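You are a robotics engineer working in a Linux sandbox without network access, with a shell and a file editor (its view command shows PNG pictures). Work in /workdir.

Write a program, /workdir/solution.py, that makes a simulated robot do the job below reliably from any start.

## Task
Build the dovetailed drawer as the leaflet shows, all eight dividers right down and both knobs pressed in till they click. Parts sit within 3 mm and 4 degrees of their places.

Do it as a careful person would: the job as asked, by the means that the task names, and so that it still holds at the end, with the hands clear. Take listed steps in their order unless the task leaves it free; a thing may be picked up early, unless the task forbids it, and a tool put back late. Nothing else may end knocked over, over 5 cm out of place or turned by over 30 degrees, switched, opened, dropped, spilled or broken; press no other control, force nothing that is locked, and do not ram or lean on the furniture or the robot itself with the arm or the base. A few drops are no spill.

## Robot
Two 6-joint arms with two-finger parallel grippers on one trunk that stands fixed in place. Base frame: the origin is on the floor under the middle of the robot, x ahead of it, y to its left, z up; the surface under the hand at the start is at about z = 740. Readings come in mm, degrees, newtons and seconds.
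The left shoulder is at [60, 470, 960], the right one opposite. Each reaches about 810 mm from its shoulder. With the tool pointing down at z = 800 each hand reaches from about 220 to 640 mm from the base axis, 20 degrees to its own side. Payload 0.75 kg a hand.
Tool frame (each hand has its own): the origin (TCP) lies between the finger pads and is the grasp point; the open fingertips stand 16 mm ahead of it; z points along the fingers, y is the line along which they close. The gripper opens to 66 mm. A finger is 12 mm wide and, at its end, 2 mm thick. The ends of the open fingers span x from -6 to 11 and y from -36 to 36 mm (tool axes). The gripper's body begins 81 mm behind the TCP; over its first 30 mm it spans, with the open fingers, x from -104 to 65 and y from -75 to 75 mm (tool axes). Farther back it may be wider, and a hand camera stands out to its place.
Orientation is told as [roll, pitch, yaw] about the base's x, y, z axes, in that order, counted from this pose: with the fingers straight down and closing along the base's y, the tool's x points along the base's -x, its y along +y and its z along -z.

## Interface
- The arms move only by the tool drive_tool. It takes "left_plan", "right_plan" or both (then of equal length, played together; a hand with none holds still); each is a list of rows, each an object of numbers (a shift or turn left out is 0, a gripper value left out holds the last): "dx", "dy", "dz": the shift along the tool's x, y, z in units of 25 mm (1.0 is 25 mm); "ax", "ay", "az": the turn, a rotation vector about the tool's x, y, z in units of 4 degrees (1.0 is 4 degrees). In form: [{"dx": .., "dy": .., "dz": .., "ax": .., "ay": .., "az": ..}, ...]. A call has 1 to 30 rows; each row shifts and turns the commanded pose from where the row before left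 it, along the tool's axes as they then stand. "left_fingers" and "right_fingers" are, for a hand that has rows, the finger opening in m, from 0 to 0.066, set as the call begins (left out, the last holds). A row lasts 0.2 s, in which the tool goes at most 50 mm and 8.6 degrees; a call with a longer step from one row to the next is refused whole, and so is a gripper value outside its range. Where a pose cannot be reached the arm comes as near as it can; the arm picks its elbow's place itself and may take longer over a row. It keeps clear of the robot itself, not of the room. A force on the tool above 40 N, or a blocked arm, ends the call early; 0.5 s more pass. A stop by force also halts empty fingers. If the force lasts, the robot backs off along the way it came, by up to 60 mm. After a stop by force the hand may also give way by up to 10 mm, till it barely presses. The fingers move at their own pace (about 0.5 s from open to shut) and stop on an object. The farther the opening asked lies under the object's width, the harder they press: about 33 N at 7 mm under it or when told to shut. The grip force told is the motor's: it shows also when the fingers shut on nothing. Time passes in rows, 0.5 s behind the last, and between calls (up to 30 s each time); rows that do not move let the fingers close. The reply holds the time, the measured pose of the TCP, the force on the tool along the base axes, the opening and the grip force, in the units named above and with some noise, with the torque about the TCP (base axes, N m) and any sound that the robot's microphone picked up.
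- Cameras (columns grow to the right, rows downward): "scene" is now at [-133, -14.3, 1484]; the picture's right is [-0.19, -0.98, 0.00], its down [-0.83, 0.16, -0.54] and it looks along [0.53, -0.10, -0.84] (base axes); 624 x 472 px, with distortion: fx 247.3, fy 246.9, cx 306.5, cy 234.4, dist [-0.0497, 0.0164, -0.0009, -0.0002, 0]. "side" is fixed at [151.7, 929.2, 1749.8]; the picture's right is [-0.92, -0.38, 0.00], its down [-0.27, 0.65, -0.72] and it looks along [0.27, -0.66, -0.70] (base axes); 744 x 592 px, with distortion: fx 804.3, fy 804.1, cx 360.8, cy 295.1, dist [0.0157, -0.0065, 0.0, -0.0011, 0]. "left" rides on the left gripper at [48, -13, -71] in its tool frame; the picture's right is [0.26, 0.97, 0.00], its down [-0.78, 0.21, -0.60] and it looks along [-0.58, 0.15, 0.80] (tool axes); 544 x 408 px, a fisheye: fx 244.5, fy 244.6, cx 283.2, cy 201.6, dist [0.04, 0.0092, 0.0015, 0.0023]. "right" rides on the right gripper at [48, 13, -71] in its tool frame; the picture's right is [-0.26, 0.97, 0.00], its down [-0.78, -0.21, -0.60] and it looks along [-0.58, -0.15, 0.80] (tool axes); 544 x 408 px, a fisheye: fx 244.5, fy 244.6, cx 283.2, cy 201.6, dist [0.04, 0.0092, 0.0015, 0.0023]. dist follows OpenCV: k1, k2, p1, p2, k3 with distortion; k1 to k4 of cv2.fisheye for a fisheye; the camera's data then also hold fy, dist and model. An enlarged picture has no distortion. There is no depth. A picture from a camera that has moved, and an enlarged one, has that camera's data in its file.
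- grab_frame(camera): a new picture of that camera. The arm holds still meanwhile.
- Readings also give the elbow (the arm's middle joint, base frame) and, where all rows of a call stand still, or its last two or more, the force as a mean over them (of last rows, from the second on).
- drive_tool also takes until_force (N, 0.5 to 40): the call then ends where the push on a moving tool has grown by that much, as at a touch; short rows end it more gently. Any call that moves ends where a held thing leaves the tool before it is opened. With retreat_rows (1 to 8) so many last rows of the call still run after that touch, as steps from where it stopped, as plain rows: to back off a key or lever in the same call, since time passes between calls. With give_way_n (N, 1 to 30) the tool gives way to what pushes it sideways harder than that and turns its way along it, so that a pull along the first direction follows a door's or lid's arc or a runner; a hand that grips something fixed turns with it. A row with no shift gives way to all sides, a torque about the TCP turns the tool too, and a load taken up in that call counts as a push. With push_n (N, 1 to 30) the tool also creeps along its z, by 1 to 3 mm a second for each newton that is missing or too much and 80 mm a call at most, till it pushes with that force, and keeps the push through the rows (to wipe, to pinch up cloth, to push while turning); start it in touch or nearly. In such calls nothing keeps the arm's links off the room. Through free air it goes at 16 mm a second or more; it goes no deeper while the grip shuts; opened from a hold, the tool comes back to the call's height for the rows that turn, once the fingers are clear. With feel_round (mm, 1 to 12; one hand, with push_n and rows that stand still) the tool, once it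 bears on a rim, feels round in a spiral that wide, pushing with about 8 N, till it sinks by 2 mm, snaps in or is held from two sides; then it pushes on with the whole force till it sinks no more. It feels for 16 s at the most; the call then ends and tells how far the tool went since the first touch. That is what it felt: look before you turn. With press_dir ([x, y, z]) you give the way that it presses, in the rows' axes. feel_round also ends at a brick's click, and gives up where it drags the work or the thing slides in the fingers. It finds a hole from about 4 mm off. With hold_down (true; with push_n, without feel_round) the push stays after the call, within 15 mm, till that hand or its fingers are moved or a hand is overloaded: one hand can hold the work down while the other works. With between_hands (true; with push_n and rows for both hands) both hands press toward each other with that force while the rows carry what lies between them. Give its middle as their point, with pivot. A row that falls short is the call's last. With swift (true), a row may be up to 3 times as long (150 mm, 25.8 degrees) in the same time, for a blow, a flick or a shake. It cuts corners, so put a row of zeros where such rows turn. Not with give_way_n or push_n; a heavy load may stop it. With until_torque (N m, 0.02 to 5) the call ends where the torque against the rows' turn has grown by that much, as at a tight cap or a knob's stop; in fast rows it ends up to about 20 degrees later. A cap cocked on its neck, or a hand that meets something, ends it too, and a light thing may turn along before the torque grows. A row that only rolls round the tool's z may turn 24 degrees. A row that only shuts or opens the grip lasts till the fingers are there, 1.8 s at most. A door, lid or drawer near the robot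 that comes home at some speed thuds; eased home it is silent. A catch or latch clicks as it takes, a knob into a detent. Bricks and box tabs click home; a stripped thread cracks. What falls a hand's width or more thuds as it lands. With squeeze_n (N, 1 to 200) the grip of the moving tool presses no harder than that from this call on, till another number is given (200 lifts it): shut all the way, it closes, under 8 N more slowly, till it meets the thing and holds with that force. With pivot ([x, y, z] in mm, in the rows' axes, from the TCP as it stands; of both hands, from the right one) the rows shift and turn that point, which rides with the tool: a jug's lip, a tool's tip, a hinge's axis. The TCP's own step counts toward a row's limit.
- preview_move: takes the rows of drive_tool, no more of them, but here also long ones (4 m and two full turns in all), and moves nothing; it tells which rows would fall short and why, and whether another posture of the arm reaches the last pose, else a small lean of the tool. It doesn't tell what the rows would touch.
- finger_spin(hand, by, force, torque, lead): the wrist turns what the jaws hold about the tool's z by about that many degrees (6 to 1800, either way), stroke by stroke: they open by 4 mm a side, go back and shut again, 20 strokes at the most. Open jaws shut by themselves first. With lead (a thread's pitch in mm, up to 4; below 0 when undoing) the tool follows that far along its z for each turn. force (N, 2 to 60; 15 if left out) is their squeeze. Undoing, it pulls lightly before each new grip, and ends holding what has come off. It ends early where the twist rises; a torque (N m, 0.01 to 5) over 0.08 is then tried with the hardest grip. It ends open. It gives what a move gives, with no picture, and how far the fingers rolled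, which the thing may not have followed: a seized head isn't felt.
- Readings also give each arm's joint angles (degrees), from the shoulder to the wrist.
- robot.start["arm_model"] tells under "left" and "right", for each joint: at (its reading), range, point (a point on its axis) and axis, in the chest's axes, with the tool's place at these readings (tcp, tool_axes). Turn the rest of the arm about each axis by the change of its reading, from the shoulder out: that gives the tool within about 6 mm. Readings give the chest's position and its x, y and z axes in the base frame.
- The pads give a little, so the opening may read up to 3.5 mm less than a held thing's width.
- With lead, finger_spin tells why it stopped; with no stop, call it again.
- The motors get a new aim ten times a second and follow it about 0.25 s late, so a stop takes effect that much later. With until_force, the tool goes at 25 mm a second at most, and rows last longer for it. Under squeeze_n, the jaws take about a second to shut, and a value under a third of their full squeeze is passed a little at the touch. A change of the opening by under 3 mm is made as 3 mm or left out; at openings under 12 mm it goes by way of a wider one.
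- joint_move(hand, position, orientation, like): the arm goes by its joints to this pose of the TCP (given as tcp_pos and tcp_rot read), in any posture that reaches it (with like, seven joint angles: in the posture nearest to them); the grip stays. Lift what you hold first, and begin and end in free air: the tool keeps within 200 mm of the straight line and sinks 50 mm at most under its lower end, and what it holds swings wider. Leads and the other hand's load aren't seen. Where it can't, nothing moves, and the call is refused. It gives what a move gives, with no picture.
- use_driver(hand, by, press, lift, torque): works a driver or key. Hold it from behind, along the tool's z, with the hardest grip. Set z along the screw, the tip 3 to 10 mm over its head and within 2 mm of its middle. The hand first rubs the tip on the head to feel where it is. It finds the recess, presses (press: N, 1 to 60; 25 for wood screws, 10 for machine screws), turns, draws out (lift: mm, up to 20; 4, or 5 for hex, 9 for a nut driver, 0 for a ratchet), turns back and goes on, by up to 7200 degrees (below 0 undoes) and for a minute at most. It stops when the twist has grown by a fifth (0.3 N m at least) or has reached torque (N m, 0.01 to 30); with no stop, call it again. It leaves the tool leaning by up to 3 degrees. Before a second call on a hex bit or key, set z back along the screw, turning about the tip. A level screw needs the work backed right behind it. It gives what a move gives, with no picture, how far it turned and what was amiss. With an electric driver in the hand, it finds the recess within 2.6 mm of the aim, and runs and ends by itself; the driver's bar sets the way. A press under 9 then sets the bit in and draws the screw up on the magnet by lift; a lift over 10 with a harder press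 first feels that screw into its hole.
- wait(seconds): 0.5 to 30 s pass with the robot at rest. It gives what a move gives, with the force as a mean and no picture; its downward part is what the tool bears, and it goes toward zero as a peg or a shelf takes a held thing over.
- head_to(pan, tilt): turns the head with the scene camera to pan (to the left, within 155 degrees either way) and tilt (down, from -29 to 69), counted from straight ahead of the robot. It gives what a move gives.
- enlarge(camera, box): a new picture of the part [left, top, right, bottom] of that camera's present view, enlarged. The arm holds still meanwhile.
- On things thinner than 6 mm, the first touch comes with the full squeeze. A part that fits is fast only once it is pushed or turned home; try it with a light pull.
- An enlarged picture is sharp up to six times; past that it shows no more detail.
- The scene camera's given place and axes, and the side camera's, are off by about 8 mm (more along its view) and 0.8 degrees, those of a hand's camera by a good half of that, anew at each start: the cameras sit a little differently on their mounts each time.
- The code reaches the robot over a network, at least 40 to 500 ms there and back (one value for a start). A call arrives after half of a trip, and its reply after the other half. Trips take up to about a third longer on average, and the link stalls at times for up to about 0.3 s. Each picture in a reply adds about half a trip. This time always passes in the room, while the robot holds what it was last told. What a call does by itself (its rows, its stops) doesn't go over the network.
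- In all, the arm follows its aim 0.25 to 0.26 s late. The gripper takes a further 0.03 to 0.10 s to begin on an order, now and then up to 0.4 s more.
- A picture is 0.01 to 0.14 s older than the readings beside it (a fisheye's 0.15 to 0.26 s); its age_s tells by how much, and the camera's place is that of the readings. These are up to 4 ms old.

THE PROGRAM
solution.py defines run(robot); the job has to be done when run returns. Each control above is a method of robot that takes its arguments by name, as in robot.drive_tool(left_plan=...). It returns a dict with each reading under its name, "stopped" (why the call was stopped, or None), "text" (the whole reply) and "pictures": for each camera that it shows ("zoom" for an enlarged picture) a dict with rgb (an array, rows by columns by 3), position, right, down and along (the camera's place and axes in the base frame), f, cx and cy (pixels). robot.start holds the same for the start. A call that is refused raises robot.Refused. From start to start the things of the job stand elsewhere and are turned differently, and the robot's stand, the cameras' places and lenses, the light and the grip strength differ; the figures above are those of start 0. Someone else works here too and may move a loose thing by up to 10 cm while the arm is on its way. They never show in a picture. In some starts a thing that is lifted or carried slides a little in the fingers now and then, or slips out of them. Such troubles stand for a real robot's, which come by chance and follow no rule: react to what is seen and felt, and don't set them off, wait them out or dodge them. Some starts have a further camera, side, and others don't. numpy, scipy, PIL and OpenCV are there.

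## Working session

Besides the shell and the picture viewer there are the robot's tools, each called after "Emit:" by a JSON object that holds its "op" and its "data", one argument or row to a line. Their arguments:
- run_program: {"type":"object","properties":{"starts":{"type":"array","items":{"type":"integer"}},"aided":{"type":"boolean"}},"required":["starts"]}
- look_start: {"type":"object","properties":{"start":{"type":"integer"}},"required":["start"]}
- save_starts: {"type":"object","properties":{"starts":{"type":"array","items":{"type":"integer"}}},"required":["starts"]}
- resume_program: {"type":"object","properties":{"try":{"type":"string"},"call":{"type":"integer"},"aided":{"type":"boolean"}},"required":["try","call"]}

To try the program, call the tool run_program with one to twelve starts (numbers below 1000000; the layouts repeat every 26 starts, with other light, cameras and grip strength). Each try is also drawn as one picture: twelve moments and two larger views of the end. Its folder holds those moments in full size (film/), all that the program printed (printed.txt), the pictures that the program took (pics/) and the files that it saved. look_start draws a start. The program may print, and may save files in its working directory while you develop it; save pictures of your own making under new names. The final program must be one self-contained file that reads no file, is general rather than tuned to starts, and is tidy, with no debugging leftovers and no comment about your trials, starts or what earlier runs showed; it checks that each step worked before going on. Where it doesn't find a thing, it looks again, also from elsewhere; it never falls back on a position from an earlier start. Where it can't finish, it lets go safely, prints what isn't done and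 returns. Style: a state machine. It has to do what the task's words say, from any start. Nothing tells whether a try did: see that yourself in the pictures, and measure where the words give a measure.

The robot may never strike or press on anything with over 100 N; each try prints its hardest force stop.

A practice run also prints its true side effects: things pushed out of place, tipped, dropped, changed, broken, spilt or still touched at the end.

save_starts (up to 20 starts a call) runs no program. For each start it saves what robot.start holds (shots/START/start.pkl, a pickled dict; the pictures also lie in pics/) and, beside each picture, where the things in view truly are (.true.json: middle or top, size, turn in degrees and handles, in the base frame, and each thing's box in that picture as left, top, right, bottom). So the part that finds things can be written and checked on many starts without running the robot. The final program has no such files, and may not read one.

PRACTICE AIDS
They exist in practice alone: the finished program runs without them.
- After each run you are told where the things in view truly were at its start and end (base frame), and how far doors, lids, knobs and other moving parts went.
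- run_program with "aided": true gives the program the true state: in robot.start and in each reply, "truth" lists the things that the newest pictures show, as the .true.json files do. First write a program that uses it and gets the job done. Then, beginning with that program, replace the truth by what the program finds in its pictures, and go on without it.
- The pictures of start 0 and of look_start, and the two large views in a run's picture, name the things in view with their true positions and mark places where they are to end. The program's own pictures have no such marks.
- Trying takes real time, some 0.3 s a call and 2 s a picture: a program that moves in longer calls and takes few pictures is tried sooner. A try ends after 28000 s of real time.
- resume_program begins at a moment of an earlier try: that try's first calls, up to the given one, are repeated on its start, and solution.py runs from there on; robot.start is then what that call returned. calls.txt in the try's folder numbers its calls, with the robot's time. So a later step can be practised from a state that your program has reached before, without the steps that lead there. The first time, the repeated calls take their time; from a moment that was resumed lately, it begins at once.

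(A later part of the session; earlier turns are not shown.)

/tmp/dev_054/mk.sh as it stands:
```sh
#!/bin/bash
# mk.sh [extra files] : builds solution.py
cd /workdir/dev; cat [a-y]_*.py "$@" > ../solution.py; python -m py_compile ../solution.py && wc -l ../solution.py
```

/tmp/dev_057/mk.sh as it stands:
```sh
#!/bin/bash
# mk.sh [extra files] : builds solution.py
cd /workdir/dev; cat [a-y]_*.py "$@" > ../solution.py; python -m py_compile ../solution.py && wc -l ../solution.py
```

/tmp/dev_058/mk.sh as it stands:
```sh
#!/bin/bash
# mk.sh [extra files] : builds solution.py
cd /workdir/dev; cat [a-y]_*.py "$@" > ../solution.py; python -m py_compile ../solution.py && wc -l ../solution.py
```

Emit:
{"op": "run_program", "data": {
  "starts": [165,166,167,168,169,170,171,172,173,174,175,176]
}}

```text
start 165: the program ran to its end; ended at 1756 s after 885 calls; force stops 0; side effects: none; picture: runs/058_start165/film.png
truly, at the start (base frame, mm): oak drawer bottom middle [464.0, 120.0, 745.0], turned 4.0 degrees; dovetailed side middle [675.0, 236.0, 768.0], turned -92.0 degrees; dovetailed side middle [576.0, -61.0, 768.0], turned 117.0 degrees; ash back board middle [608.0, 461.0, 768.0], turned 5.0 degrees; walnut face board middle [515.0, -389.0, 768.0], turned -177.0 degrees; long divider middle [477.0, 382.0, 767.0], turned -6.0 degrees; long divider middle [473.0, 347.0, 767.0], turned -6.0 degrees; long divider middle [470.0, 312.0, 767.0], turned -6.0 degrees; short divider middle [521.0, -160.0, 767.0], turned -1.0 degrees; short divider middle [520.0, -195.0, 767.0], turned -1.0 degrees; short divider middle [519.0, -230.0, 767.0], turned -1.0 degrees; short divider middle [518.0, -265.0, 767.0], turned -1.0 degrees; short divider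 middle [517.0, -300.0, 767.0], turned -1.0 degrees; turned knob middle [690.0, -256.0, 760.0], turned -86.0 degrees; turned knob middle [694.0, -316.0, 760.0], turned -86.0 degrees; narrow grooved holder middle [473.0, 347.0, 749.0], turned -96.0 degrees
truly, at the end (base frame, mm): oak drawer bottom middle [387.0, 27.0, 745.0], turned 6.0 degrees; dovetailed side middle [267.0, 14.0, 768.0], turned 6.0 degrees; dovetailed side middle [508.0, 40.0, 768.0], turned -174.0 degrees; ash back board middle [378.0, 112.0, 768.0], turned -174.0 degrees; walnut face board middle [396.0, -57.0, 768.0], turned 6.0 degrees; long divider middle [391.0, -12.0, 770.0], turned -174.0 degrees; long divider middle [387.0, 27.0, 770.0], turned -174.0 degrees; long divider middle [383.0, 65.0, 770.0], turned -174.0 degrees; short divider middle [466.0, 35.0, 770.0], turned 96.0 degrees; short divider middle [309.0, 18.0, 770.0], turned 96.0 degrees; short divider middle [348.0, 22.0, 770.0], turned 96.0 degrees; short divider middle [388.0, 26.0, 770.0], turned 96.0 degrees; short divider middle [426.0, 30.0, 770.0], turned 96.0 degrees; turned knob middle [339.0, -80.0, 768.0], turned 6.0 degrees; turned knob middle [457.0, -67.0, 768.0], turned 6.0 degrees; narrow grooved holder middle [473.0, 347.0, 749.0], turned -96.0 degrees
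the far side: it does not come down on the table
the far side: it does not come down on the table
the far side: it does not come down on the table
the far side: it does not come down on the table
the far side: it does not come down on the table
the far side: it does not come down on the table
the far side: it does not come down on the table
the far side: it does not come down on the table
the far side: it does not come down on the table
the far side: it does not come down on the table
the far side: it does not come down on the table
the far side: it does not come down on the table
The drawer is built.

start 166: the program ran to its end; ended at 1446 s after 786 calls; force stops 0; side effects: none; picture: runs/058_start166/film.png
truly, at the start (base frame, mm): oak drawer bottom middle [415.0, -70.0, 745.0], turned -162.0 degrees; dovetailed side middle [509.0, 94.0, 768.0], turned -98.0 degrees; dovetailed side middle [606.0, -285.0, 768.0], turned 92.0 degrees; ash back board middle [396.0, 428.0, 768.0], turned 166.0 degrees; walnut face board middle [561.0, -554.0, 768.0], turned 175.0 degrees; long divider middle [428.0, 255.0, 767.0], turned -11.0 degrees; long divider middle [422.0, 221.0, 767.0], turned -11.0 degrees; long divider middle [416.0, 186.0, 767.0], turned -11.0 degrees; short divider middle [439.0, -324.0, 767.0], turned -7.0 degrees; short divider middle [434.0, -359.0, 767.0], turned -7.0 degrees; short divider middle [430.0, -394.0, 767.0], turned -7.0 degrees; short divider middle [426.0, -428.0, 767.0], turned -7.0 degrees; short divider middle [422.0, -463.0, 767.0], turned -7.0 degrees; turned knob middle [724.0, -384.0, 760.0], turned -126.0 degrees; turned knob middle [689.0, -432.0, 760.0], turned -126.0 degrees; wide grooved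 holder middle [430.0, -394.0, 749.0], turned -97.0 degrees
truly, at the end (base frame, mm): oak drawer bottom middle [380.0, -31.0, 745.0], turned -174.0 degrees; dovetailed side middle [500.0, -17.0, 768.0], turned -174.0 degrees; dovetailed side middle [259.0, -44.0, 768.0], turned 6.0 degrees; ash back board middle [370.0, 54.0, 768.0], turned -174.0 degrees; walnut face board middle [389.0, -115.0, 768.0], turned 6.0 degrees; long divider middle [379.0, -31.0, 770.0], turned -174.0 degrees; long divider middle [375.0, 8.0, 770.0], turned -174.0 degrees; long divider middle [384.0, -70.0, 770.0], turned 6.0 degrees; short divider middle [301.0, -39.0, 770.0], turned 96.0 degrees; short divider middle [458.0, -22.0, 770.0], turned 96.0 degrees; short divider middle [419.0, -27.0, 770.0], turned 96.0 degrees; short divider middle [380.0, -31.0, 770.0], turned 97.0 degrees; short divider middle [340.0, -36.0, 770.0], turned 97.0 degrees; turned knob middle [332.0, -138.0, 768.0], turned 6.0 degrees; turned knob middle [450.0, -124.0, 768.0], turned 6.0 degrees; wide grooved holder middle [430.0, -394.0, 749.0], turned -97.0 degrees
long divider 3: one end stands on the rim
short divider 3: it sticks on the way down
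The drawer is built.

start 167: the program ran to its end; ended at 1587 s after 666 calls; force stops 0; side effects: none; picture: runs/058_start167/film.png
truly, at the start (base frame, mm): oak drawer bottom middle [458.0, 59.0, 745.0], turned 179.0 degrees; dovetailed side middle [483.0, 215.0, 768.0], turned -63.0 degrees; dovetailed side middle [466.0, -107.0, 768.0], turned 83.0 degrees; ash back board middle [463.0, 489.0, 768.0], turned 11.0 degrees; walnut face board middle [568.0, -388.0, 768.0], turned -177.0 degrees; long divider middle [603.0, 399.0, 767.0], turned 1.0 degrees; long divider middle [603.0, 364.0, 767.0], turned 1.0 degrees; long divider middle [604.0, 329.0, 767.0], turned 1.0 degrees; short divider middle [464.0, -164.0, 767.0], turned -5.0 degrees; short divider middle [461.0, -199.0, 767.0], turned -5.0 degrees; short divider middle [459.0, -234.0, 767.0], turned -5.0 degrees; short divider middle [456.0, -269.0, 767.0], turned -5.0 degrees; short divider middle [453.0, -304.0, 767.0], turned -5.0 degrees; turned knob middle [665.0, -198.0, 760.0], turned -100.0 degrees; turned knob middle [655.0, -257.0, 760.0], turned -100.0 degrees; narrow grooved holder middle [603.0, 364.0, 749.0], turned -89.0 degrees
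truly, at the end (base frame, mm): oak drawer bottom middle [390.0, 23.0, 745.0], turned -179.0 degrees; dovetailed side middle [511.0, 25.0, 768.0], turned -179.0 degrees; dovetailed side middle [269.0, 21.0, 768.0], turned 1.0 degrees; ash back board middle [389.0, 107.0, 768.0], turned -179.0 degrees; walnut face board middle [391.0, -62.0, 768.0], turned 1.0 degrees; long divider middle [389.0, 62.0, 770.0], turned -179.0 degrees; long divider middle [390.0, 23.0, 770.0], turned 1.0 degrees; long divider middle [391.0, -16.0, 770.0], turned 1.0 degrees; short divider middle [351.0, 22.0, 770.0], turned 91.0 degrees; short divider middle [311.0, 22.0, 770.0], turned 91.0 degrees; short divider middle [390.0, 23.0, 770.0], turned 91.0 degrees; short divider middle [429.0, 23.0, 770.0], turned 91.0 degrees; short divider middle [469.0, 24.0, 770.0], turned 91.0 degrees; turned knob middle [333.0, -79.0, 768.0], turned 1.0 degrees; turned knob middle [451.0, -77.0, 768.0], turned 1.0 degrees; narrow grooved holder middle [603.0, 365.0, 749.0], turned -89.0 degrees
The drawer is built.

start 168: the program ran to its end; ended at 1559 s after 696 calls; force stops 0; side effects: none; picture: runs/058_start168/film.png
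truly, at the start (base frame, mm): oak drawer bottom middle [533.0, -15.0, 745.0], turned -163.0 degrees; dovetailed side middle [479.0, 145.0, 768.0], turned -74.0 degrees; dovetailed side middle [458.0, -166.0, 768.0], turned 85.0 degrees; ash back board middle [585.0, 432.0, 768.0], turned -177.0 degrees; walnut face board middle [502.0, -424.0, 768.0], turned -170.0 degrees; long divider middle [539.0, 330.0, 767.0], turned -8.0 degrees; long divider middle [534.0, 296.0, 767.0], turned -8.0 degrees; long divider middle [529.0, 261.0, 767.0], turned -8.0 degrees; short divider middle [445.0, -216.0, 767.0], turned 1.0 degrees; short divider middle [446.0, -251.0, 767.0], turned 1.0 degrees; short divider middle [446.0, -286.0, 767.0], turned 1.0 degrees; short divider middle [447.0, -321.0, 767.0], turned 1.0 degrees; short divider middle [448.0, -356.0, 767.0], turned 1.0 degrees; turned knob middle [728.0, -266.0, 760.0], turned -97.0 degrees; turned knob middle [720.0, -326.0, 760.0], turned -97.0 degrees; narrow grooved holder middle [534.0, 296.0, 749.0], turned -98.0 degrees
truly, at the end (base frame, mm): oak drawer bottom middle [381.0, -12.0, 745.0], turned -180.0 degrees; dovetailed side middle [260.0, -12.0, 768.0], turned 0.0 degrees; dovetailed side middle [503.0, -11.0, 768.0], turned -179.0 degrees; ash back board middle [381.0, 72.0, 768.0], turned -180.0 degrees; walnut face board middle [383.0, -96.0, 768.0], turned 0.0 degrees; long divider middle [382.0, -50.0, 770.0], turned 0.0 degrees; long divider middle [382.0, 28.0, 770.0], turned -180.0 degrees; long divider middle [382.0, -11.0, 770.0], turned 0.0 degrees; short divider middle [304.0, -12.0, 770.0], turned 91.0 degrees; short divider middle [342.0, -12.0, 770.0], turned 91.0 degrees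; short divider middle [382.0, -11.0, 770.0], turned 91.0 degrees; short divider middle [421.0, -11.0, 770.0], turned 91.0 degrees; short divider middle [460.0, -11.0, 770.0], turned 91.0 degrees; turned knob middle [324.0, -113.0, 768.0], turned 0.0 degrees; turned knob middle [442.0, -112.0, 768.0], turned 0.0 degrees; wide grooved holder middle [446.0, -287.0, 749.0], turned -89.0 degrees
The drawer is built.

start 169: the program ran to its end; ended at 1397 s after 720 calls; force stops 0; side effects: none; picture: runs/058_start169/film.png
truly, at the start (base frame, mm): oak drawer bottom middle [507.0, -2.0, 745.0], turned 141.0 degrees; dovetailed side middle [526.0, 193.0, 768.0], turned -79.0 degrees; dovetailed side middle [529.0, -166.0, 768.0], turned 87.0 degrees; ash back board middle [640.0, 475.0, 768.0], turned 6.0 degrees; walnut face board middle [551.0, -457.0, 768.0], turned -174.0 degrees; long divider middle [512.0, 353.0, 767.0], turned -24.0 degrees; long divider middle [498.0, 321.0, 767.0], turned -24.0 degrees; long divider middle [484.0, 289.0, 767.0], turned -24.0 degrees; short divider middle [519.0, -218.0, 767.0], turned 4.0 degrees; short divider middle [521.0, -253.0, 767.0], turned 4.0 degrees; short divider middle [524.0, -288.0, 767.0], turned 4.0 degrees; short divider middle [526.0, -323.0, 767.0], turned 4.0 degrees; short divider middle [529.0, -358.0, 767.0], turned 4.0 degrees; turned knob middle [669.0, -302.0, 760.0], turned -85.0 degrees; turned knob middle [674.0, -362.0, 760.0], turned -85.0 degrees; narrow grooved holder middle [498.0, 321.0, 749.0], turned -114.0 degrees
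truly, at the end (base frame, mm): oak drawer bottom middle [381.0, 15.0, 745.0], turned 174.0 degrees; dovetailed side middle [260.0, 28.0, 768.0], turned -6.0 degrees; dovetailed side middle [502.0, 1.0, 768.0], turned 174.0 degrees; ash back board middle [390.0, 97.0, 768.0], turned 174.0 degrees; walnut face board middle [372.0, -69.0, 768.0], turned -6.0 degrees; long divider middle [377.0, -24.0, 770.0], turned 173.0 degrees; long divider middle [381.0, 15.0, 770.0], turned 173.0 degrees; long divider middle [385.0, 53.0, 770.0], turned 173.0 degrees; short divider middle [459.0, 6.0, 770.0], turned 84.0 degrees; short divider middle [420.0, 10.0, 770.0], turned 84.0 degrees; short divider middle [381.0, 14.0, 770.0], turned 84.0 degrees; short divider middle [342.0, 19.0, 770.0], turned 84.0 degrees; short divider middle [303.0, 24.0, 770.0], turned 84.0 degrees; turned knob middle [311.0, -79.0, 768.0], turned -6.0 degrees; turned knob middle [429.0, -92.0, 768.0], turned -6.0 degrees; narrow grooved holder middle [498.0, 321.0, 749.0], turned -114.0 degrees
The drawer is built.

start 170: the program ran to its end; ended at 1294 s after 704 calls; force stops 0; side effects: none; picture: runs/058_start170/film.png
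truly, at the start (base frame, mm): oak drawer bottom middle [486.0, 34.0, 745.0], turned 24.0 degrees; dovetailed side middle [499.0, 215.0, 768.0], turned -83.0 degrees; dovetailed side middle [533.0, -123.0, 768.0], turned 99.0 degrees; ash back board middle [428.0, 391.0, 768.0], turned 4.0 degrees; walnut face board middle [651.0, -416.0, 768.0], turned 178.0 degrees; long divider middle [594.0, 338.0, 767.0], turned 2.0 degrees; long divider middle [595.0, 303.0, 767.0], turned 2.0 degrees; long divider middle [597.0, 268.0, 767.0], turned 2.0 degrees; short divider middle [512.0, -218.0, 767.0], turned 5.0 degrees; short divider middle [515.0, -253.0, 767.0], turned 5.0 degrees; short divider middle [518.0, -288.0, 767.0], turned 5.0 degrees; short divider middle [521.0, -323.0, 767.0], turned 5.0 degrees; short divider middle [523.0, -358.0, 767.0], turned 5.0 degrees; turned knob middle [736.0, -286.0, 760.0], turned -88.0 degrees; turned knob middle [738.0, -346.0, 760.0], turned -88.0 degrees; narrow grooved holder middle [595.0, 303.0, 749.0], turned -88.0 degrees
truly, at the end (base frame, mm): oak drawer bottom middle [370.0, 10.0, 745.0], turned -2.0 degrees; dovetailed side middle [249.0, 14.0, 768.0], turned -1.0 degrees; dovetailed side middle [491.0, 7.0, 768.0], turned 179.0 degrees; ash back board middle [372.0, 95.0, 768.0], turned 178.0 degrees; walnut face board middle [368.0, -74.0, 768.0], turned -2.0 degrees; long divider middle [370.0, 49.0, 770.0], turned 178.0 degrees; long divider middle [369.0, -29.0, 770.0], turned -2.0 degrees; long divider middle [369.0, 10.0, 770.0], turned -2.0 degrees; short divider middle [409.0, 9.0, 770.0], turned 89.0 degrees; short divider middle [448.0, 8.0, 770.0], turned 89.0 degrees; short divider middle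 [369.0, 10.0, 770.0], turned 89.0 degrees; short divider middle [330.0, 11.0, 770.0], turned 89.0 degrees; short divider middle [291.0, 12.0, 770.0], turned 89.0 degrees; turned knob middle [309.0, -89.0, 768.0], turned -2.0 degrees; turned knob middle [427.0, -92.0, 768.0], turned -2.0 degrees; wide grooved holder middle [518.0, -289.0, 749.0], turned -85.0 degrees
The drawer is built.

start 171: the program ran to its end; ended at 1602 s after 712 calls; force stops 0; side effects: none; picture: runs/058_start171/film.png
truly, at the start (base frame, mm): oak drawer bottom middle [494.0, 62.0, 745.0], turned 18.0 degrees; dovetailed side middle [455.0, 226.0, 768.0], turned -109.0 degrees; dovetailed side middle [532.0, -95.0, 768.0], turned 102.0 degrees; ash back board middle [432.0, 498.0, 768.0], turned -170.0 degrees; walnut face board middle [584.0, -402.0, 768.0], turned -162.0 degrees; long divider middle [501.0, 384.0, 767.0], turned -12.0 degrees; long divider middle [494.0, 350.0, 767.0], turned -12.0 degrees; long divider middle [487.0, 316.0, 767.0], turned -12.0 degrees; short divider middle [477.0, -162.0, 767.0], turned -3.0 degrees; short divider middle [475.0, -197.0, 767.0], turned -3.0 degrees; short divider middle [473.0, -232.0, 767.0], turned -3.0 degrees; short divider middle [471.0, -267.0, 767.0], turned -3.0 degrees; short divider middle [470.0, -302.0, 767.0], turned -3.0 degrees; turned knob middle [685.0, -212.0, 760.0], turned -69.0 degrees; turned knob middle [707.0, -268.0, 760.0], turned -69.0 degrees; narrow grooved holder middle [494.0, 350.0, 749.0], turned -102.0 degrees
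truly, at the end (base frame, mm): oak drawer bottom middle [390.0, 31.0, 745.0], turned 3.0 degrees; dovetailed side middle [510.0, 37.0, 768.0], turned -177.0 degrees; dovetailed side middle [268.0, 24.0, 768.0], turned 3.0 degrees; ash back board middle [385.0, 115.0, 768.0], turned -177.0 degrees; walnut face board middle [394.0, -54.0, 768.0], turned 3.0 degrees; long divider middle [391.0, -9.0, 770.0], turned -177.0 degrees; long divider middle [387.0, 69.0, 770.0], turned -177.0 degrees; long divider middle [389.0, 30.0, 770.0], turned -177.0 degrees; short divider middle [468.0, 35.0, 770.0], turned 93.0 degrees; short divider middle [311.0, 26.0, 770.0], turned -87.0 degrees; short divider middle [350.0, 28.0, 770.0], turned -87.0 degrees; short divider middle [429.0, 33.0, 770.0], turned -87.0 degrees; short divider middle [389.0, 30.0, 770.0], turned -87.0 degrees; turned knob middle [454.0, -67.0, 768.0], turned 3.0 degrees; turned knob middle [336.0, -74.0, 768.0], turned 3.0 degrees; narrow grooved holder middle [494.0, 350.0, 749.0], turned -102.0 degrees
short divider 5: its end does not find the groove
The drawer is built.

start 172: the program ran to its end; ended at 1437 s after 758 calls; force stops 0; side effects: none; picture: runs/058_start172/film.png
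truly, at the start (base frame, mm): oak drawer bottom middle [492.0, 3.0, 745.0], turned -11.0 degrees; dovetailed side middle [524.0, 152.0, 768.0], turned -90.0 degrees; dovetailed side middle [439.0, -162.0, 768.0], turned 87.0 degrees; ash back board middle [653.0, 431.0, 768.0], turned -177.0 degrees; walnut face board middle [615.0, -424.0, 768.0], turned -173.0 degrees; long divider middle [648.0, 350.0, 767.0], turned 0.0 degrees; long divider middle [648.0, 315.0, 767.0], turned 0.0 degrees; long divider middle [648.0, 280.0, 767.0], turned 0.0 degrees; short divider middle [545.0, -213.0, 767.0], turned 0.0 degrees; short divider middle [546.0, -248.0, 767.0], turned 0.0 degrees; short divider middle [546.0, -283.0, 767.0], turned 0.0 degrees; short divider middle [546.0, -318.0, 767.0], turned 0.0 degrees; short divider middle [547.0, -353.0, 767.0], turned 0.0 degrees; turned knob middle [715.0, -278.0, 760.0], turned -90.0 degrees; turned knob middle [715.0, -338.0, 760.0], turned -90.0 degrees; wide grooved holder middle [546.0, -283.0, 749.0], turned -90.0 degrees
truly, at the end (base frame, mm): oak drawer bottom middle [398.0, 18.0, 745.0], turned 5.0 degrees; dovetailed side middle [520.0, 29.0, 768.0], turned -175.0 degrees; dovetailed side middle [278.0, 8.0, 768.0], turned 5.0 degrees; ash back board middle [391.0, 101.0, 768.0], turned -175.0 degrees; walnut face board middle [406.0, -65.0, 768.0], turned 5.0 degrees; long divider middle [402.0, -20.0, 770.0], turned 5.0 degrees; long divider middle [398.0, 19.0, 770.0], turned 5.0 degrees; long divider middle [395.0, 57.0, 770.0], turned -175.0 degrees; short divider middle [320.0, 12.0, 770.0], turned 95.0 degrees; short divider middle [359.0, 15.0, 770.0], turned 95.0 degrees; short divider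 middle [398.0, 18.0, 770.0], turned 95.0 degrees; short divider middle [437.0, 22.0, 770.0], turned 95.0 degrees; short divider middle [477.0, 25.0, 770.0], turned 95.0 degrees; turned knob middle [349.0, -87.0, 768.0], turned 5.0 degrees; turned knob middle [467.0, -77.0, 768.0], turned 5.0 degrees
long divider 2: one end stands on the rim
short divider 5: it is not down
The drawer is built.

start 173: the program ran to its end; ended at 1691 s after 833 calls; force stops 0; side effects: none; picture: runs/058_start173/film.png
truly, at the start (base frame, mm): oak drawer bottom middle [452.0, -3.0, 745.0], turned -82.0 degrees; dovetailed side middle [539.0, 157.0, 768.0], turned -87.0 degrees; dovetailed side middle [539.0, -196.0, 768.0], turned 95.0 degrees; ash back board middle [551.0, 419.0, 768.0], turned 152.0 degrees; walnut face board middle [418.0, -494.0, 768.0], turned -172.0 degrees; long divider middle [509.0, 280.0, 767.0], turned 5.0 degrees; long divider middle [512.0, 245.0, 767.0], turned 5.0 degrees; long divider middle [515.0, 210.0, 767.0], turned 5.0 degrees; short divider middle [470.0, -267.0, 767.0], turned -5.0 degrees; short divider middle [467.0, -302.0, 767.0], turned -5.0 degrees; short divider middle [463.0, -337.0, 767.0], turned -5.0 degrees; short divider middle [460.0, -372.0, 767.0], turned -5.0 degrees; short divider middle [457.0, -407.0, 767.0], turned -5.0 degrees; turned knob middle [662.0, -286.0, 760.0], turned -73.0 degrees; turned knob middle [680.0, -343.0, 760.0], turned -73.0 degrees; narrow grooved holder middle [512.0, 245.0, 749.0], turned -85.0 degrees
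truly, at the end (base frame, mm): oak drawer bottom middle [369.0, 35.0, 745.0], turned 3.0 degrees; dovetailed side middle [248.0, 29.0, 768.0], turned 3.0 degrees; dovetailed side middle [490.0, 40.0, 768.0], turned -177.0 degrees; ash back board middle [365.0, 118.0, 768.0], turned -177.0 degrees; walnut face board middle [374.0, -49.0, 768.0], turned 3.0 degrees; long divider middle [371.0, -5.0, 770.0], turned -177.0 degrees; long divider middle [369.0, 34.0, 770.0], turned -177.0 degrees; long divider middle [367.0, 73.0, 770.0], turned -177.0 degrees; short divider middle [291.0, 31.0, 770.0], turned 93.0 degrees; short divider middle [330.0, 33.0, 770.0], turned -87.0 degrees; short divider middle [448.0, 38.0, 770.0], turned 93.0 degrees; short divider middle [369.0, 34.0, 770.0], turned 93.0 degrees; short divider middle [409.0, 36.0, 770.0], turned 93.0 degrees; turned knob middle [434.0, -63.0, 768.0], turned 3.0 degrees; turned knob middle [316.0, -69.0, 768.0], turned 3.0 degrees; wide grooved holder middle [463.0, -337.0, 749.0], turned -95.0 degrees
the far side: the left arm was stopped: stopped in row 6 (left hand): the held thing left the tool; the commanded pose is now the measured one
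the near side: the left arm was stopped: stopped in row 6 (left hand): the held thing left the tool; the commanded pose is now the measured one
long divider 3: the long is not where it should be
long divider 3: the long is not where it should be
short divider 2: it does not hang in the fingers as it was taken
The drawer is built.

start 174: the program ran to its end; ended at 1479 s after 747 calls; force stops 0; side effects: none; picture: runs/058_start174/film.png
truly, at the start (base frame, mm): oak drawer bottom middle [523.0, 8.0, 745.0], turned -131.0 degrees; dovetailed side middle [600.0, 210.0, 768.0], turned -90.0 degrees; dovetailed side middle [554.0, -166.0, 768.0], turned 91.0 degrees; ash back board middle [568.0, 518.0, 768.0], turned -154.0 degrees; walnut face board middle [560.0, -438.0, 768.0], turned 178.0 degrees; long divider middle [625.0, 369.0, 767.0], turned 16.0 degrees; long divider middle [635.0, 336.0, 767.0], turned 16.0 degrees; long divider middle [645.0, 302.0, 767.0], turned 16.0 degrees; short divider middle [469.0, -214.0, 767.0], turned 7.0 degrees; short divider middle [473.0, -249.0, 767.0], turned 7.0 degrees; short divider middle [478.0, -284.0, 767.0], turned 7.0 degrees; short divider middle [482.0, -319.0, 767.0], turned 7.0 degrees; short divider middle [487.0, -353.0, 767.0], turned 7.0 degrees; turned knob middle [696.0, -305.0, 760.0], turned -116.0 degrees; turned knob middle [670.0, -359.0, 760.0], turned -116.0 degrees; wide grooved holder middle [478.0, -284.0, 749.0], turned -83.0 degrees
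truly, at the end (base frame, mm): oak drawer bottom middle [369.0, 38.0, 745.0], turned -174.0 degrees; dovetailed side middle [490.0, 51.0, 768.0], turned -174.0 degrees; dovetailed side middle [249.0, 26.0, 768.0], turned 6.0 degrees; ash back board middle [360.0, 123.0, 768.0], turned -174.0 degrees; walnut face board middle [378.0, -46.0, 768.0], turned 6.0 degrees; long divider middle [373.0, -1.0, 770.0], turned 6.0 degrees; long divider middle [369.0, 38.0, 770.0], turned -174.0 degrees; long divider middle [365.0, 77.0, 770.0], turned -174.0 degrees; short divider middle [447.0, 46.0, 770.0], turned 96.0 degrees; short divider middle [408.0, 42.0, 770.0], turned 96.0 degrees; short divider middle [369.0, 38.0, 770.0], turned 96.0 degrees; short divider middle [330.0, 34.0, 770.0], turned 96.0 degrees; short divider middle [291.0, 30.0, 770.0], turned 96.0 degrees; turned knob middle [321.0, -68.0, 768.0], turned 6.0 degrees; turned knob middle [438.0, -56.0, 768.0], turned 6.0 degrees; wide grooved holder middle [478.0, -284.0, 749.0], turned -83.0 degrees
The drawer is built.

start 175: the program ran to its end; ended at 1728 s after 836 calls; force stops 0; side effects: none; picture: runs/058_start175/film.png
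truly, at the start (base frame, mm): oak drawer bottom middle [528.0, 86.0, 745.0], turned 32.0 degrees; dovetailed side middle [561.0, 253.0, 768.0], turned -92.0 degrees; dovetailed side middle [618.0, -152.0, 768.0], turned 89.0 degrees; ash back board middle [722.0, 470.0, 768.0], turned 175.0 degrees; walnut face board middle [548.0, -367.0, 768.0], turned 178.0 degrees; long divider middle [491.0, 366.0, 767.0], turned 1.0 degrees; long divider middle [491.0, 331.0, 767.0], turned 1.0 degrees; long divider middle [492.0, 296.0, 767.0], turned 1.0 degrees; short divider middle [382.0, -106.0, 767.0], turned 6.0 degrees; short divider middle [386.0, -141.0, 767.0], turned 6.0 degrees; short divider middle [390.0, -176.0, 767.0], turned 6.0 degrees; short divider middle [394.0, -210.0, 767.0], turned 6.0 degrees; short divider middle [398.0, -245.0, 767.0], turned 6.0 degrees; turned knob middle [555.0, -244.0, 760.0], turned -90.0 degrees; turned knob middle [555.0, -304.0, 760.0], turned -90.0 degrees; narrow grooved holder middle [491.0, 331.0, 749.0], turned -89.0 degrees
truly, at the end (base frame, mm): oak drawer bottom middle [383.0, 81.0, 745.0], turned 13.0 degrees; dovetailed side middle [502.0, 109.0, 768.0], turned -167.0 degrees; dovetailed side middle [265.0, 54.0, 768.0], turned 13.0 degrees; ash back board middle [364.0, 162.0, 768.0], turned -167.0 degrees; walnut face board middle [403.0, -2.0, 768.0], turned 13.0 degrees; long divider middle [375.0, 120.0, 770.0], turned -167.0 degrees; long divider middle [384.0, 82.0, 770.0], turned -167.0 degrees; long divider middle [393.0, 44.0, 770.0], turned -167.0 degrees; short divider middle [422.0, 90.0, 770.0], turned 103.0 degrees; short divider middle [307.0, 63.0, 770.0], turned -77.0 degrees; short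 divider middle [345.0, 72.0, 770.0], turned 103.0 degrees; short divider middle [384.0, 81.0, 770.0], turned 103.0 degrees; short divider middle [460.0, 100.0, 770.0], turned 104.0 degrees; turned knob middle [349.0, -31.0, 768.0], turned 13.0 degrees; turned knob middle [464.0, -5.0, 768.0], turned 13.0 degrees; narrow grooved holder middle [491.0, 331.0, 749.0], turned -89.0 degrees
short divider 4: it sticks on the way down
short divider 5: it is not down
The drawer is built.

start 176: the program ran to its end; ended at 1436 s after 714 calls; force stops 0; side effects: none; picture: runs/058_start176/film.png
truly, at the start (base frame, mm): oak drawer bottom middle [432.0, -37.0, 745.0], turned 36.0 degrees; dovetailed side middle [540.0, 143.0, 768.0], turned -94.0 degrees; dovetailed side middle [580.0, -210.0, 768.0], turned 79.0 degrees; ash back board middle [511.0, 376.0, 768.0], turned -14.0 degrees; walnut face board middle [545.0, -500.0, 768.0], turned -176.0 degrees; long divider middle [511.0, 282.0, 767.0], turned -12.0 degrees; long divider middle [504.0, 247.0, 767.0], turned -12.0 degrees; long divider middle [497.0, 213.0, 767.0], turned -12.0 degrees; short divider middle [408.0, -277.0, 767.0], turned 4.0 degrees; short divider middle [411.0, -312.0, 767.0], turned 4.0 degrees; short divider middle [413.0, -346.0, 767.0], turned 4.0 degrees; short divider middle [415.0, -381.0, 767.0], turned 4.0 degrees; short divider middle [417.0, -416.0, 767.0], turned 4.0 degrees; turned knob middle [716.0, -304.0, 760.0], turned -70.0 degrees; turned knob middle [736.0, -361.0, 760.0], turned -70.0 degrees; narrow grooved holder middle [504.0, 247.0, 749.0], turned -102.0 degrees
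truly, at the end (base frame, mm): oak drawer bottom middle [377.0, -13.0, 745.0], turned 1.0 degrees; dovetailed side middle [498.0, -12.0, 768.0], turned -179.0 degrees; dovetailed side middle [256.0, -15.0, 768.0], turned 1.0 degrees; ash back board middle [375.0, 71.0, 768.0], turned -179.0 degrees; walnut face board middle [378.0, -98.0, 768.0], turned 1.0 degrees; long divider middle [377.0, -52.0, 770.0], turned 1.0 degrees; long divider middle [377.0, -13.0, 770.0], turned -179.0 degrees; long divider middle [376.0, 26.0, 770.0], turned -179.0 degrees; short divider middle [338.0, -14.0, 770.0], turned 91.0 degrees; short divider middle [377.0, -13.0, 770.0], turned 91.0 degrees; short divider middle [416.0, -13.0, 770.0], turned 91.0 degrees; short divider middle [456.0, -12.0, 770.0], turned 91.0 degrees; short divider middle [298.0, -14.0, 770.0], turned 91.0 degrees; turned knob middle [437.0, -114.0, 768.0], turned 1.0 degrees; turned knob middle [319.0, -116.0, 768.0], turned 1.0 degrees; wide grooved holder middle [413.0, -347.0, 749.0], turned -86.0 degrees
The drawer is built.
```

```bash
cd /workdir; ls runs/058_start165 | head; ls runs/058_start165/pics | head -50 | tr '\n' ' '; sed -n 1,110p runs/058_start165/calls.txt | cut -c1-110 | awk 'NR>30' | head -70; cat /tmp/pf.py
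```

```text
calls.txt
film
film.png
pics
printed.txt
solution.py
000_left.json 000_left.png 000_right.json 000_right.png 000_scene.json 000_scene.png 000_side.json 000_side.png 005_scene.json 005_scene.png 006_zoom.json 006_zoom.png 007_zoom.json 007_zoom.png 008_zoom.json 008_zoom.png 011_left.json 011_left.png 013_left.json 013_left.png 018_right.json 018_right.png 020_right.json 020_right.png 025_left.json 025_left.png 026_zoom.json 026_zoom.png 035_zoom.json 035_zoom.png 041_right.json 041_right.png 042_zoom.json 042_zoom.png 044_right.json 044_right.png 051_right.json 051_right.png 052_zoom.json 052_zoom.png 055_right.json 055_right.png 056_zoom.json 056_zoom.png 058_right.json 058_right.png 059_zoom.json 059_zoom.png 073_right.json 073_right.png 31 79.2 s grab_frame
32 79.4 s enlarge
33 81.4 s drive_tool
34 81.5 s grab_frame
35 84.8 s drive_tool
36 87.0 s drive_tool
37 88.7 s drive_tool
38 91.3 s drive_tool
39 91.4 s grab_frame
40 91.6 s enlarge
41 98.1 s drive_tool
42 98.2 s grab_frame
43 98.4 s enlarge
44 101.7 s drive_tool
45 101.9 s grab_frame
46 102.0 s enlarge
47 105.2 s drive_tool
48 107.5 s drive_tool
49 109.7 s drive_tool
50 112.0 s drive_tool
51 114.2 s drive_tool
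52 117.5 s drive_tool
53 119.5 s drive_tool
54 121.8 s drive_tool
55 122.6 s joint_move
56 125.0 s drive_tool
57 125.2 s grab_frame
58 125.4 s enlarge
59 128.6 s drive_tool
60 128.8 s grab_frame
61 128.9 s enlarge
62 132.0 s drive_tool
63 134.2 s drive_tool
64 136.5 s drive_tool
65 138.7 s drive_tool
66 141.0 s drive_tool
67 144.0 s drive_tool
68 146.3 s drive_tool
69 147.1 s joint_move
70 149.6 s drive_tool
71 149.7 s grab_frame
72 149.9 s enlarge
73 153.2 s drive_tool
74 153.3 s grab_frame
75 153.4 s enlarge
76 156.5 s drive_tool
77 158.5 s drive_tool
78 160.5 s drive_tool
79 163.2 s drive_tool
80 165.6 s drive_tool
81 166.5 s joint_move
82 173.2 s drive_tool
83 173.3 s enlarge
84 173.5 s enlarge
85 173.7 s enlarge
86 191.7 s drive_tool
87 192.5 s drive_tool
88 192.6 s grab_frame
89 192.8 s enlarge
90 196.1 s drive_tool
91 196.2 s grab_frame
92 196.4 s enlarge
93 199.4 s drive_tool
94 201.7 s drive_tool
95 203.9 s drive_tool
96 206.2 s drive_tool
97 208.4 s drive_tool
98 211.1 s drive_tool
99 213.1 s drive_tool
100 215.3 s drive_tool
exec(open('/workdir/dev/off.py').read())
d=sys.argv[1]; P=pic_files(d); ns=[int(a) for a in sys.argv[4:]]
ims=[]
for n in ns:
    k=min(k for k in P if k>=n); im=cv2.imread(P[k]); cv2.putText(im,str(k),(5,20),0,.7,(0,255,0),2); ims.append(im)
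montage(ims,int(sys.argv[2]),int(sys.argv[3]))
```

View /workdir/runs/058_start165/film.png

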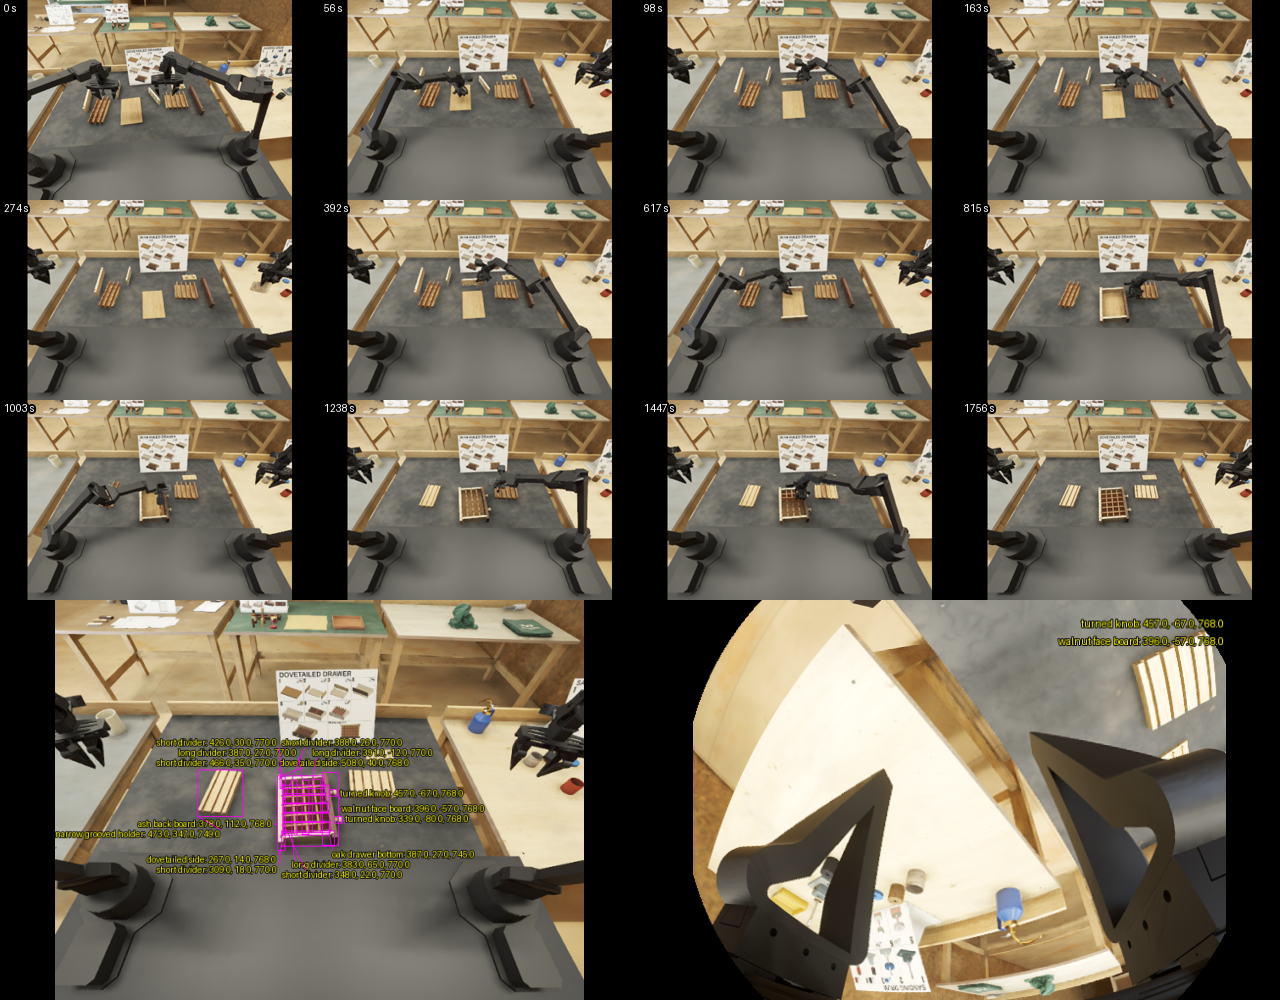

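```bash
cd /workdir && echo 'STOP=lambda b,s: b.rig.robot.n>85' > /tmp/x85.py && dev/mk.sh z_dev.py /tmp/x85.py
```

```text
2610 ../solution.py
```

Emit:
{"op": "run_program", "data": {
  "starts": [165]
}}

```text
start 165: the program ran to its end; ended at 181 s after 87 calls; force stops 0; side effects: drawer side1 is still touched; picture: runs/059_start165/film.png
truly, at the start (base frame, mm): oak drawer bottom middle [464.0, 120.0, 745.0], turned 4.0 degrees; dovetailed side middle [675.0, 236.0, 768.0], turned -92.0 degrees; dovetailed side middle [576.0, -61.0, 768.0], turned 117.0 degrees; ash back board middle [608.0, 461.0, 768.0], turned 5.0 degrees; walnut face board middle [515.0, -389.0, 768.0], turned -177.0 degrees; long divider middle [477.0, 382.0, 767.0], turned -6.0 degrees; long divider middle [473.0, 347.0, 767.0], turned -6.0 degrees; long divider middle [470.0, 312.0, 767.0], turned -6.0 degrees; short divider middle [521.0, -160.0, 767.0], turned -1.0 degrees; short divider middle [520.0, -195.0, 767.0], turned -1.0 degrees; short divider middle [519.0, -230.0, 767.0], turned -1.0 degrees; short divider middle [518.0, -265.0, 767.0], turned -1.0 degrees; short divider middle [517.0, -300.0, 767.0], turned -1.0 degrees; turned knob middle [690.0, -256.0, 760.0], turned -86.0 degrees; turned knob middle [694.0, -316.0, 760.0], turned -86.0 degrees; narrow grooved holder middle [473.0, 347.0, 749.0], turned -96.0 degrees
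truly, at the end (base frame, mm): oak drawer bottom middle [403.0, 23.0, 745.0], turned 5.0 degrees; dovetailed side middle [675.0, 236.0, 768.0], turned -92.0 degrees; dovetailed side middle [343.0, -564.0, 1011.0], turned 70.0 degrees; ash back board middle [608.0, 461.0, 768.0], turned 5.0 degrees; walnut face board middle [515.0, -389.0, 768.0], turned -177.0 degrees; long divider middle [477.0, 382.0, 767.0], turned -6.0 degrees; long divider middle [473.0, 347.0, 767.0], turned -6.0 degrees; long divider middle [470.0, 312.0, 767.0], turned -6.0 degrees; short divider middle [521.0, -160.0, 767.0], turned -1.0 degrees; short divider middle [520.0, -195.0, 767.0], turned -1.0 degrees; short divider middle [519.0, -230.0, 767.0], turned -1.0 degrees; short divider middle [518.0, -265.0, 767.0], turned -1.0 degrees; short divider middle [517.0, -300.0, 767.0], turned -1.0 degrees; turned knob middle [690.0, -256.0, 760.0], turned -86.0 degrees; turned knob middle [694.0, -316.0, 760.0], turned -86.0 degrees; narrow grooved holder middle [473.0, 347.0, 749.0], turned -96.0 degrees
END real 155 left 14 [('the far side', 3)]
```

```bash
cd /workdir && sed -n 18,80p runs/059_start165/log.txt | cut -c1-210
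```

```text
  move 22 l 2 miss [-1.3  0.2 -0.6 -0.1  0.2 -0.1] F [ 3.0 -1.0  2.0] w 0.0 
[27] slide_bottom the far side t=64 real=50
[27] choose the far side t=64 real=51
[27] reach the far side t=64 real=53
  grasp right tilt 40 at -20 open 34/34 cost 20.5 drop 0 top True inner True unseen False
  move 28 l 25 miss [-0.2  2.1  0.4 -0.0  0.0 -0.2] F [-6.0 -2.0 -4.0] w 0.0 
  move 29 r 27 miss [ 1.5  2.3  0.8  0.1  0.3 -0.1] F [-10.0  -9.0   2.0] w 34.0 
  look 30 corr [ 0.3 -2.6 -1.3  0.0 -0.2 -0.3] sup 0.65 0.75 part 0.65/576 pl 0.64 foc 0.64  3s
[32] take the far side t=80 real=62
  move 33 r 2 miss [ 2.1  2.6  2.7  0.4 -0.3 -0.1] F [-4.0 -4.0  4.0] w 34.0 
  look 33 corr [-0.4 -0.2  0.0  0.0 -0.0  0.0] sup 0.64 part 0.58/410 pl 0.57 foc 0.60  1s
  move 35 r 10 miss [ 2.7  0.8  2.3  0.3 -0.5 -0.3] F [-2.0 -1.0  4.0] w 34.0 
  move 36 r 7 miss [-1.1 -2.5 -1.3 -0.4  0.2  0.1] F [-8.0 -7.0  4.0] w 34.0 
  move 37 r 7 miss [ 0.8 -0.6 -1.6 -0.2  0.2 -0.2] F [-6.0 -6.0  5.0] w 34.0 
[38] lift the far side t=92 real=68
  move 39 r 9 miss [-2.2 -1.3 -4.0 -0.2  0.5 -0.1] F [ 0.0  0.0 -8.0] w 11.3  off [-99.8 -42.7  75.9   0.4   0.6 -68.5]
  look 39 corr [-0.2  0.1 -0.4  0.1  0.0  0.0] sup 0.64 0.72 part 0.62/462 pl 0.62 foc 0.60 grip [-1.1 -0.1 -1.6 -0.2 -0.6 -0.1]  off [-99.5 -42.4  77.8   0.2  -0.2 -68.1] 3s
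[41] bring the far side t=94 real=73
  move 42 r 22 miss [-4.0 -2.3 -7.8 -0.9  1.0  0.2] F [-16.0 -11.0   1.0] w 11.3  off [-9.8 -2.7 71.8  1.0  0.8  0.2]
  look 42 corr [ 1.2  0.1  0.6 -0.2 -0.6 -0.4] sup 0.65 0.78 part 0.72/650 pl 0.66 foc 0.63 grip [ 0.1 -0.0  0.0  0.1  0.1  0.1]  off [-9.9 -4.4 72.2  0.4  1.1 -0.3] 3s
[44] stand_side the far side t=101 real=79
  move 45 r 8 miss [ 0.7  1.6  2.3  0.1 -0.4  0.1] F [-7.0 -6.0  3.0] w 11.3  off [ -1.5 -12.1  19.5  -1.0  -0.4   0.1]
  look 45 corr [ 0.4 -0.1 -0.5  0.1 -0.1  0.0] sup 0.66 0.78 part 0.75/664 pl 0.71 foc 0.59 grip [ 0.0  0.0  0.1  0.1  0.1 -0.0]  off [ -1.7 -12.6  18.9  -1.1  -0.3   0.2] 2s
  move 48 r 7 miss [-1.7 -0.7 -5.2 -0.5  0.5  0.2] F [-10.0  -8.0   3.0] w 11.3  off [-0.1 -8.2 10.3 -0.4 -0.1  0.2]
  move 49 r 7 miss [ -3.2  -1.8 -11.6  -0.7   0.8  -0.1] F [-12.0  -8.0   1.0] w 11.3  off [-1.3 -6.4  3.8 -0.0  0.1 -0.1]
  move 50 r 7 miss [ -3.6  -1.4 -13.6  -0.5   0.7   0.0] F [14.0  9.0 -3.0] w 11.3  off [-0.7 -6.1  1.9 -0.2 -0.1  0.0]
  move 51 r 7 miss [ 0.6  0.2 -5.7  0.1 -0.0 -0.2] F [10.0  8.0 -2.0] w 11.3  off [  1.0 -11.0  10.1  -0.9  -0.6  -0.2]
  move 52 r 7 miss [-0.2 -0.0 -9.1  0.1 -0.1 -0.2] F [-0.0 -2.0 -1.0] w 11.3  off [  0.8 -10.3   6.7  -1.0  -0.6  -0.2]
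  move 53 r 12 miss [ 1.4  1.3 -0.8  0.3 -0.2 -0.0] F [ 2.0  1.0  1.0] w 11.3  off [  3.4 -13.3  15.8  -1.6  -1.1  -0.0]
the far side: it does not come down on the table
[53] recover the far side t=121 real=95
  move 54 r 7 miss [ 1.5  1.8  7.5  0.8 -0.9  0.3] F [20.0 15.0 -4.0] w 11.3  off [  3.9 -12.5  89.7  -2.5  -1.8   0.3]
[55] bring the far side t=124 real=97
  move 56 r 7 miss [ 0.6 -2.3 -1.7 -0.5 -0.0  0.2] F [-1.0 -0.0  3.0] w 11.3  off [-10.0  -8.0  78.0   0.0   0.5   0.2]
  look 56 corr [-0.2 -0.2 -0.1 -0.0 -0.1 -0.1] sup 0.64 0.78 part 0.72/642 pl 0.66 foc 0.64 grip [-0.0  0.0 -0.1  0.0 -0.1  0.0]  off [-10.3  -7.7  78.0  -0.1   0.5   0.1] 2s
[58] stand_side the far side t=126 real=101
  move 59 r 8 miss [-2.2 -1.7 -6.1 -0.7  0.6  0.1] F [-18.0 -12.0   4.0] w 11.3  off [-5.4 -7.3  9.2  0.2  0.3  0.1]
  look 59 corr [-0.0 -0.2 -0.4  0.0  0.0  0.1] sup 0.65 0.78 part 0.73/671 pl 0.68 foc 0.59 grip [-0.1 -0.0  0.2 -0.1  0.1  0.0]  off [-5.6 -7.5  8.6  0.3  0.4  0.2] 2s
  move 62 r 7 miss [ -1.1  -2.0 -10.2  -0.3   0.4   0.2] F [ 8.0  6.0 -0.0] w 11.3  off [-1.3 -8.6  4.7 -0.4 -0.2  0.2]
  move 63 r 7 miss [ -3.9  -2.4 -14.9  -0.8   1.2  -0.4] F [19.0 12.0 -4.0] w 11.3  off [-1.8 -5.4 -0.2  0.4  0.1 -0.4]
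  move 64 r 7 miss [ -1.8  -0.8 -13.5  -0.3   0.1  -0.1] F [14.0 10.0 -4.0] w 11.3  off [-0.1 -8.4  1.4 -0.7 -0.2 -0.1]
  move 65 r 7 miss [ 0.7  1.1 -4.6  0.1 -0.3 -0.1] F [-2.0 -1.0 -0.0] w 11.3  off [  1.9 -11.4  10.4  -1.2  -0.6  -0.1]
  move 66 r 7 miss [ 1.2  0.7 -1.0  0.1 -0.3  0.3] F [-7.0 -6.0  2.0] w 11.3  off [  1.4 -11.6  14.1  -1.2  -0.6   0.3]
  move 67 r 12 miss [ 1.0  0.7 -3.9  0.2 -0.4  0.2] F [ 9.0  6.0 -0.0] w 11.3  off [  2.7 -12.7  11.9  -1.7  -0.9   0.2]
the far side: it does not come down on the table
[67] recover the far side t=146 real=115
  move 68 r 7 miss [ 2.3  2.1  3.1  0.4 -0.5  0.1] F [ 5.0  4.0 -6.0] w 11.3  off [  3.4 -12.9  84.8  -2.2  -1.3   0.4]
[69] bring the far side t=149 real=118
  move 70 r 7 miss [ 0.3 -2.0 -3.8 -0.4  0.2 -0.1] F [-2.0 -2.0  2.0] w 11.3  off [-9.5 -7.9 76.0  0.3  0.4 -0.1]
  look 70 corr [ 0.1 -0.1  0.0 -0.1 -0.1 -0.1] sup 0.64 0.78 part 0.71/643 pl 0.65 foc 0.63 grip [ 0.0  0.0 -0.2  0.1 -0.2 -0.0]  off [-9.5 -7.8 76.2  0.1  0.2 -0.3] 2s
[72] stand_side the far side t=151 real=122
  move 73 r 8 miss [ 1.1  0.9  1.0 -0.1 -0.3  0.1] F [-3.0 -3.0  2.0] w 11.3  off [ -3.1 -11.0  15.3  -0.7  -0.1   0.1]
  look 73 corr [-0.2 -0.1 -0.3 -0.1 -0.1  0.0] sup 0.66 0.79 part 0.76/666 pl 0.71 foc 0.60 grip [ 0.0  0.0  0.0  0.0  0.0 -0.0]  off [ -3.2 -11.1  15.0  -0.8   0.0   0.1] 3s
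  move 76 r 7 miss [-1.8 -2.0 -8.8 -0.5  0.4  0.2] F [-10.0  -8.0   1.0] w 11.3  off [-1.5 -8.0  8.5 -0.7 -0.1  0.2]
  move 77 r 7 miss [ -2.8  -2.3 -10.8  -0.6   0.7  -0.0] F [-6.0 -4.0 -2.0] w 11.3  off [-1.7 -6.7  6.5 -0.3 -0.1 -0.0]
  move 78 r 7 miss [ 1.0  2.5 -0.1  0.4 -0.4 -0.0] F [ 4.0  2.0 -1.0] w 11.3  off [  3.4 -11.8  17.6  -1.4  -1.0  -0.0]
  move 79 r 7 miss [-0.3 -0.2 -4.7 -0.4  0.1 -0.1] F [-10.0  -8.0  -1.0] w 11.3  off [  0.2 -10.0  12.6  -1.0  -0.3  -0.1]
  move 80 r 7 miss [-0.6 -1.4 -7.1 -0.1  0.2  0.1] F [-9.0 -6.0 -1.0] w 11.3  off [-0.7 -9.4 10.4 -0.9 -0.6  0.1]
  move 81 r 13 miss [ 2.5  2.3  6.2  0.6 -0.5  0.2] F [-9.0 -6.0  2.0] w 11.3  off [  4.5 -14.5  24.9  -2.0  -1.5   0.2]
the far side: it does not come down on the table
[81] recover the far side t=171 real=136
  move 82 r 7 miss [ 2.0  0.9  4.0  0.2 -0.5 -0.1] F [13.0 12.0 -5.0] w 11.3  off [  3.2 -13.3  86.4  -2.5  -1.6   0.1]
[83] survey the far side t=174 real=138
```

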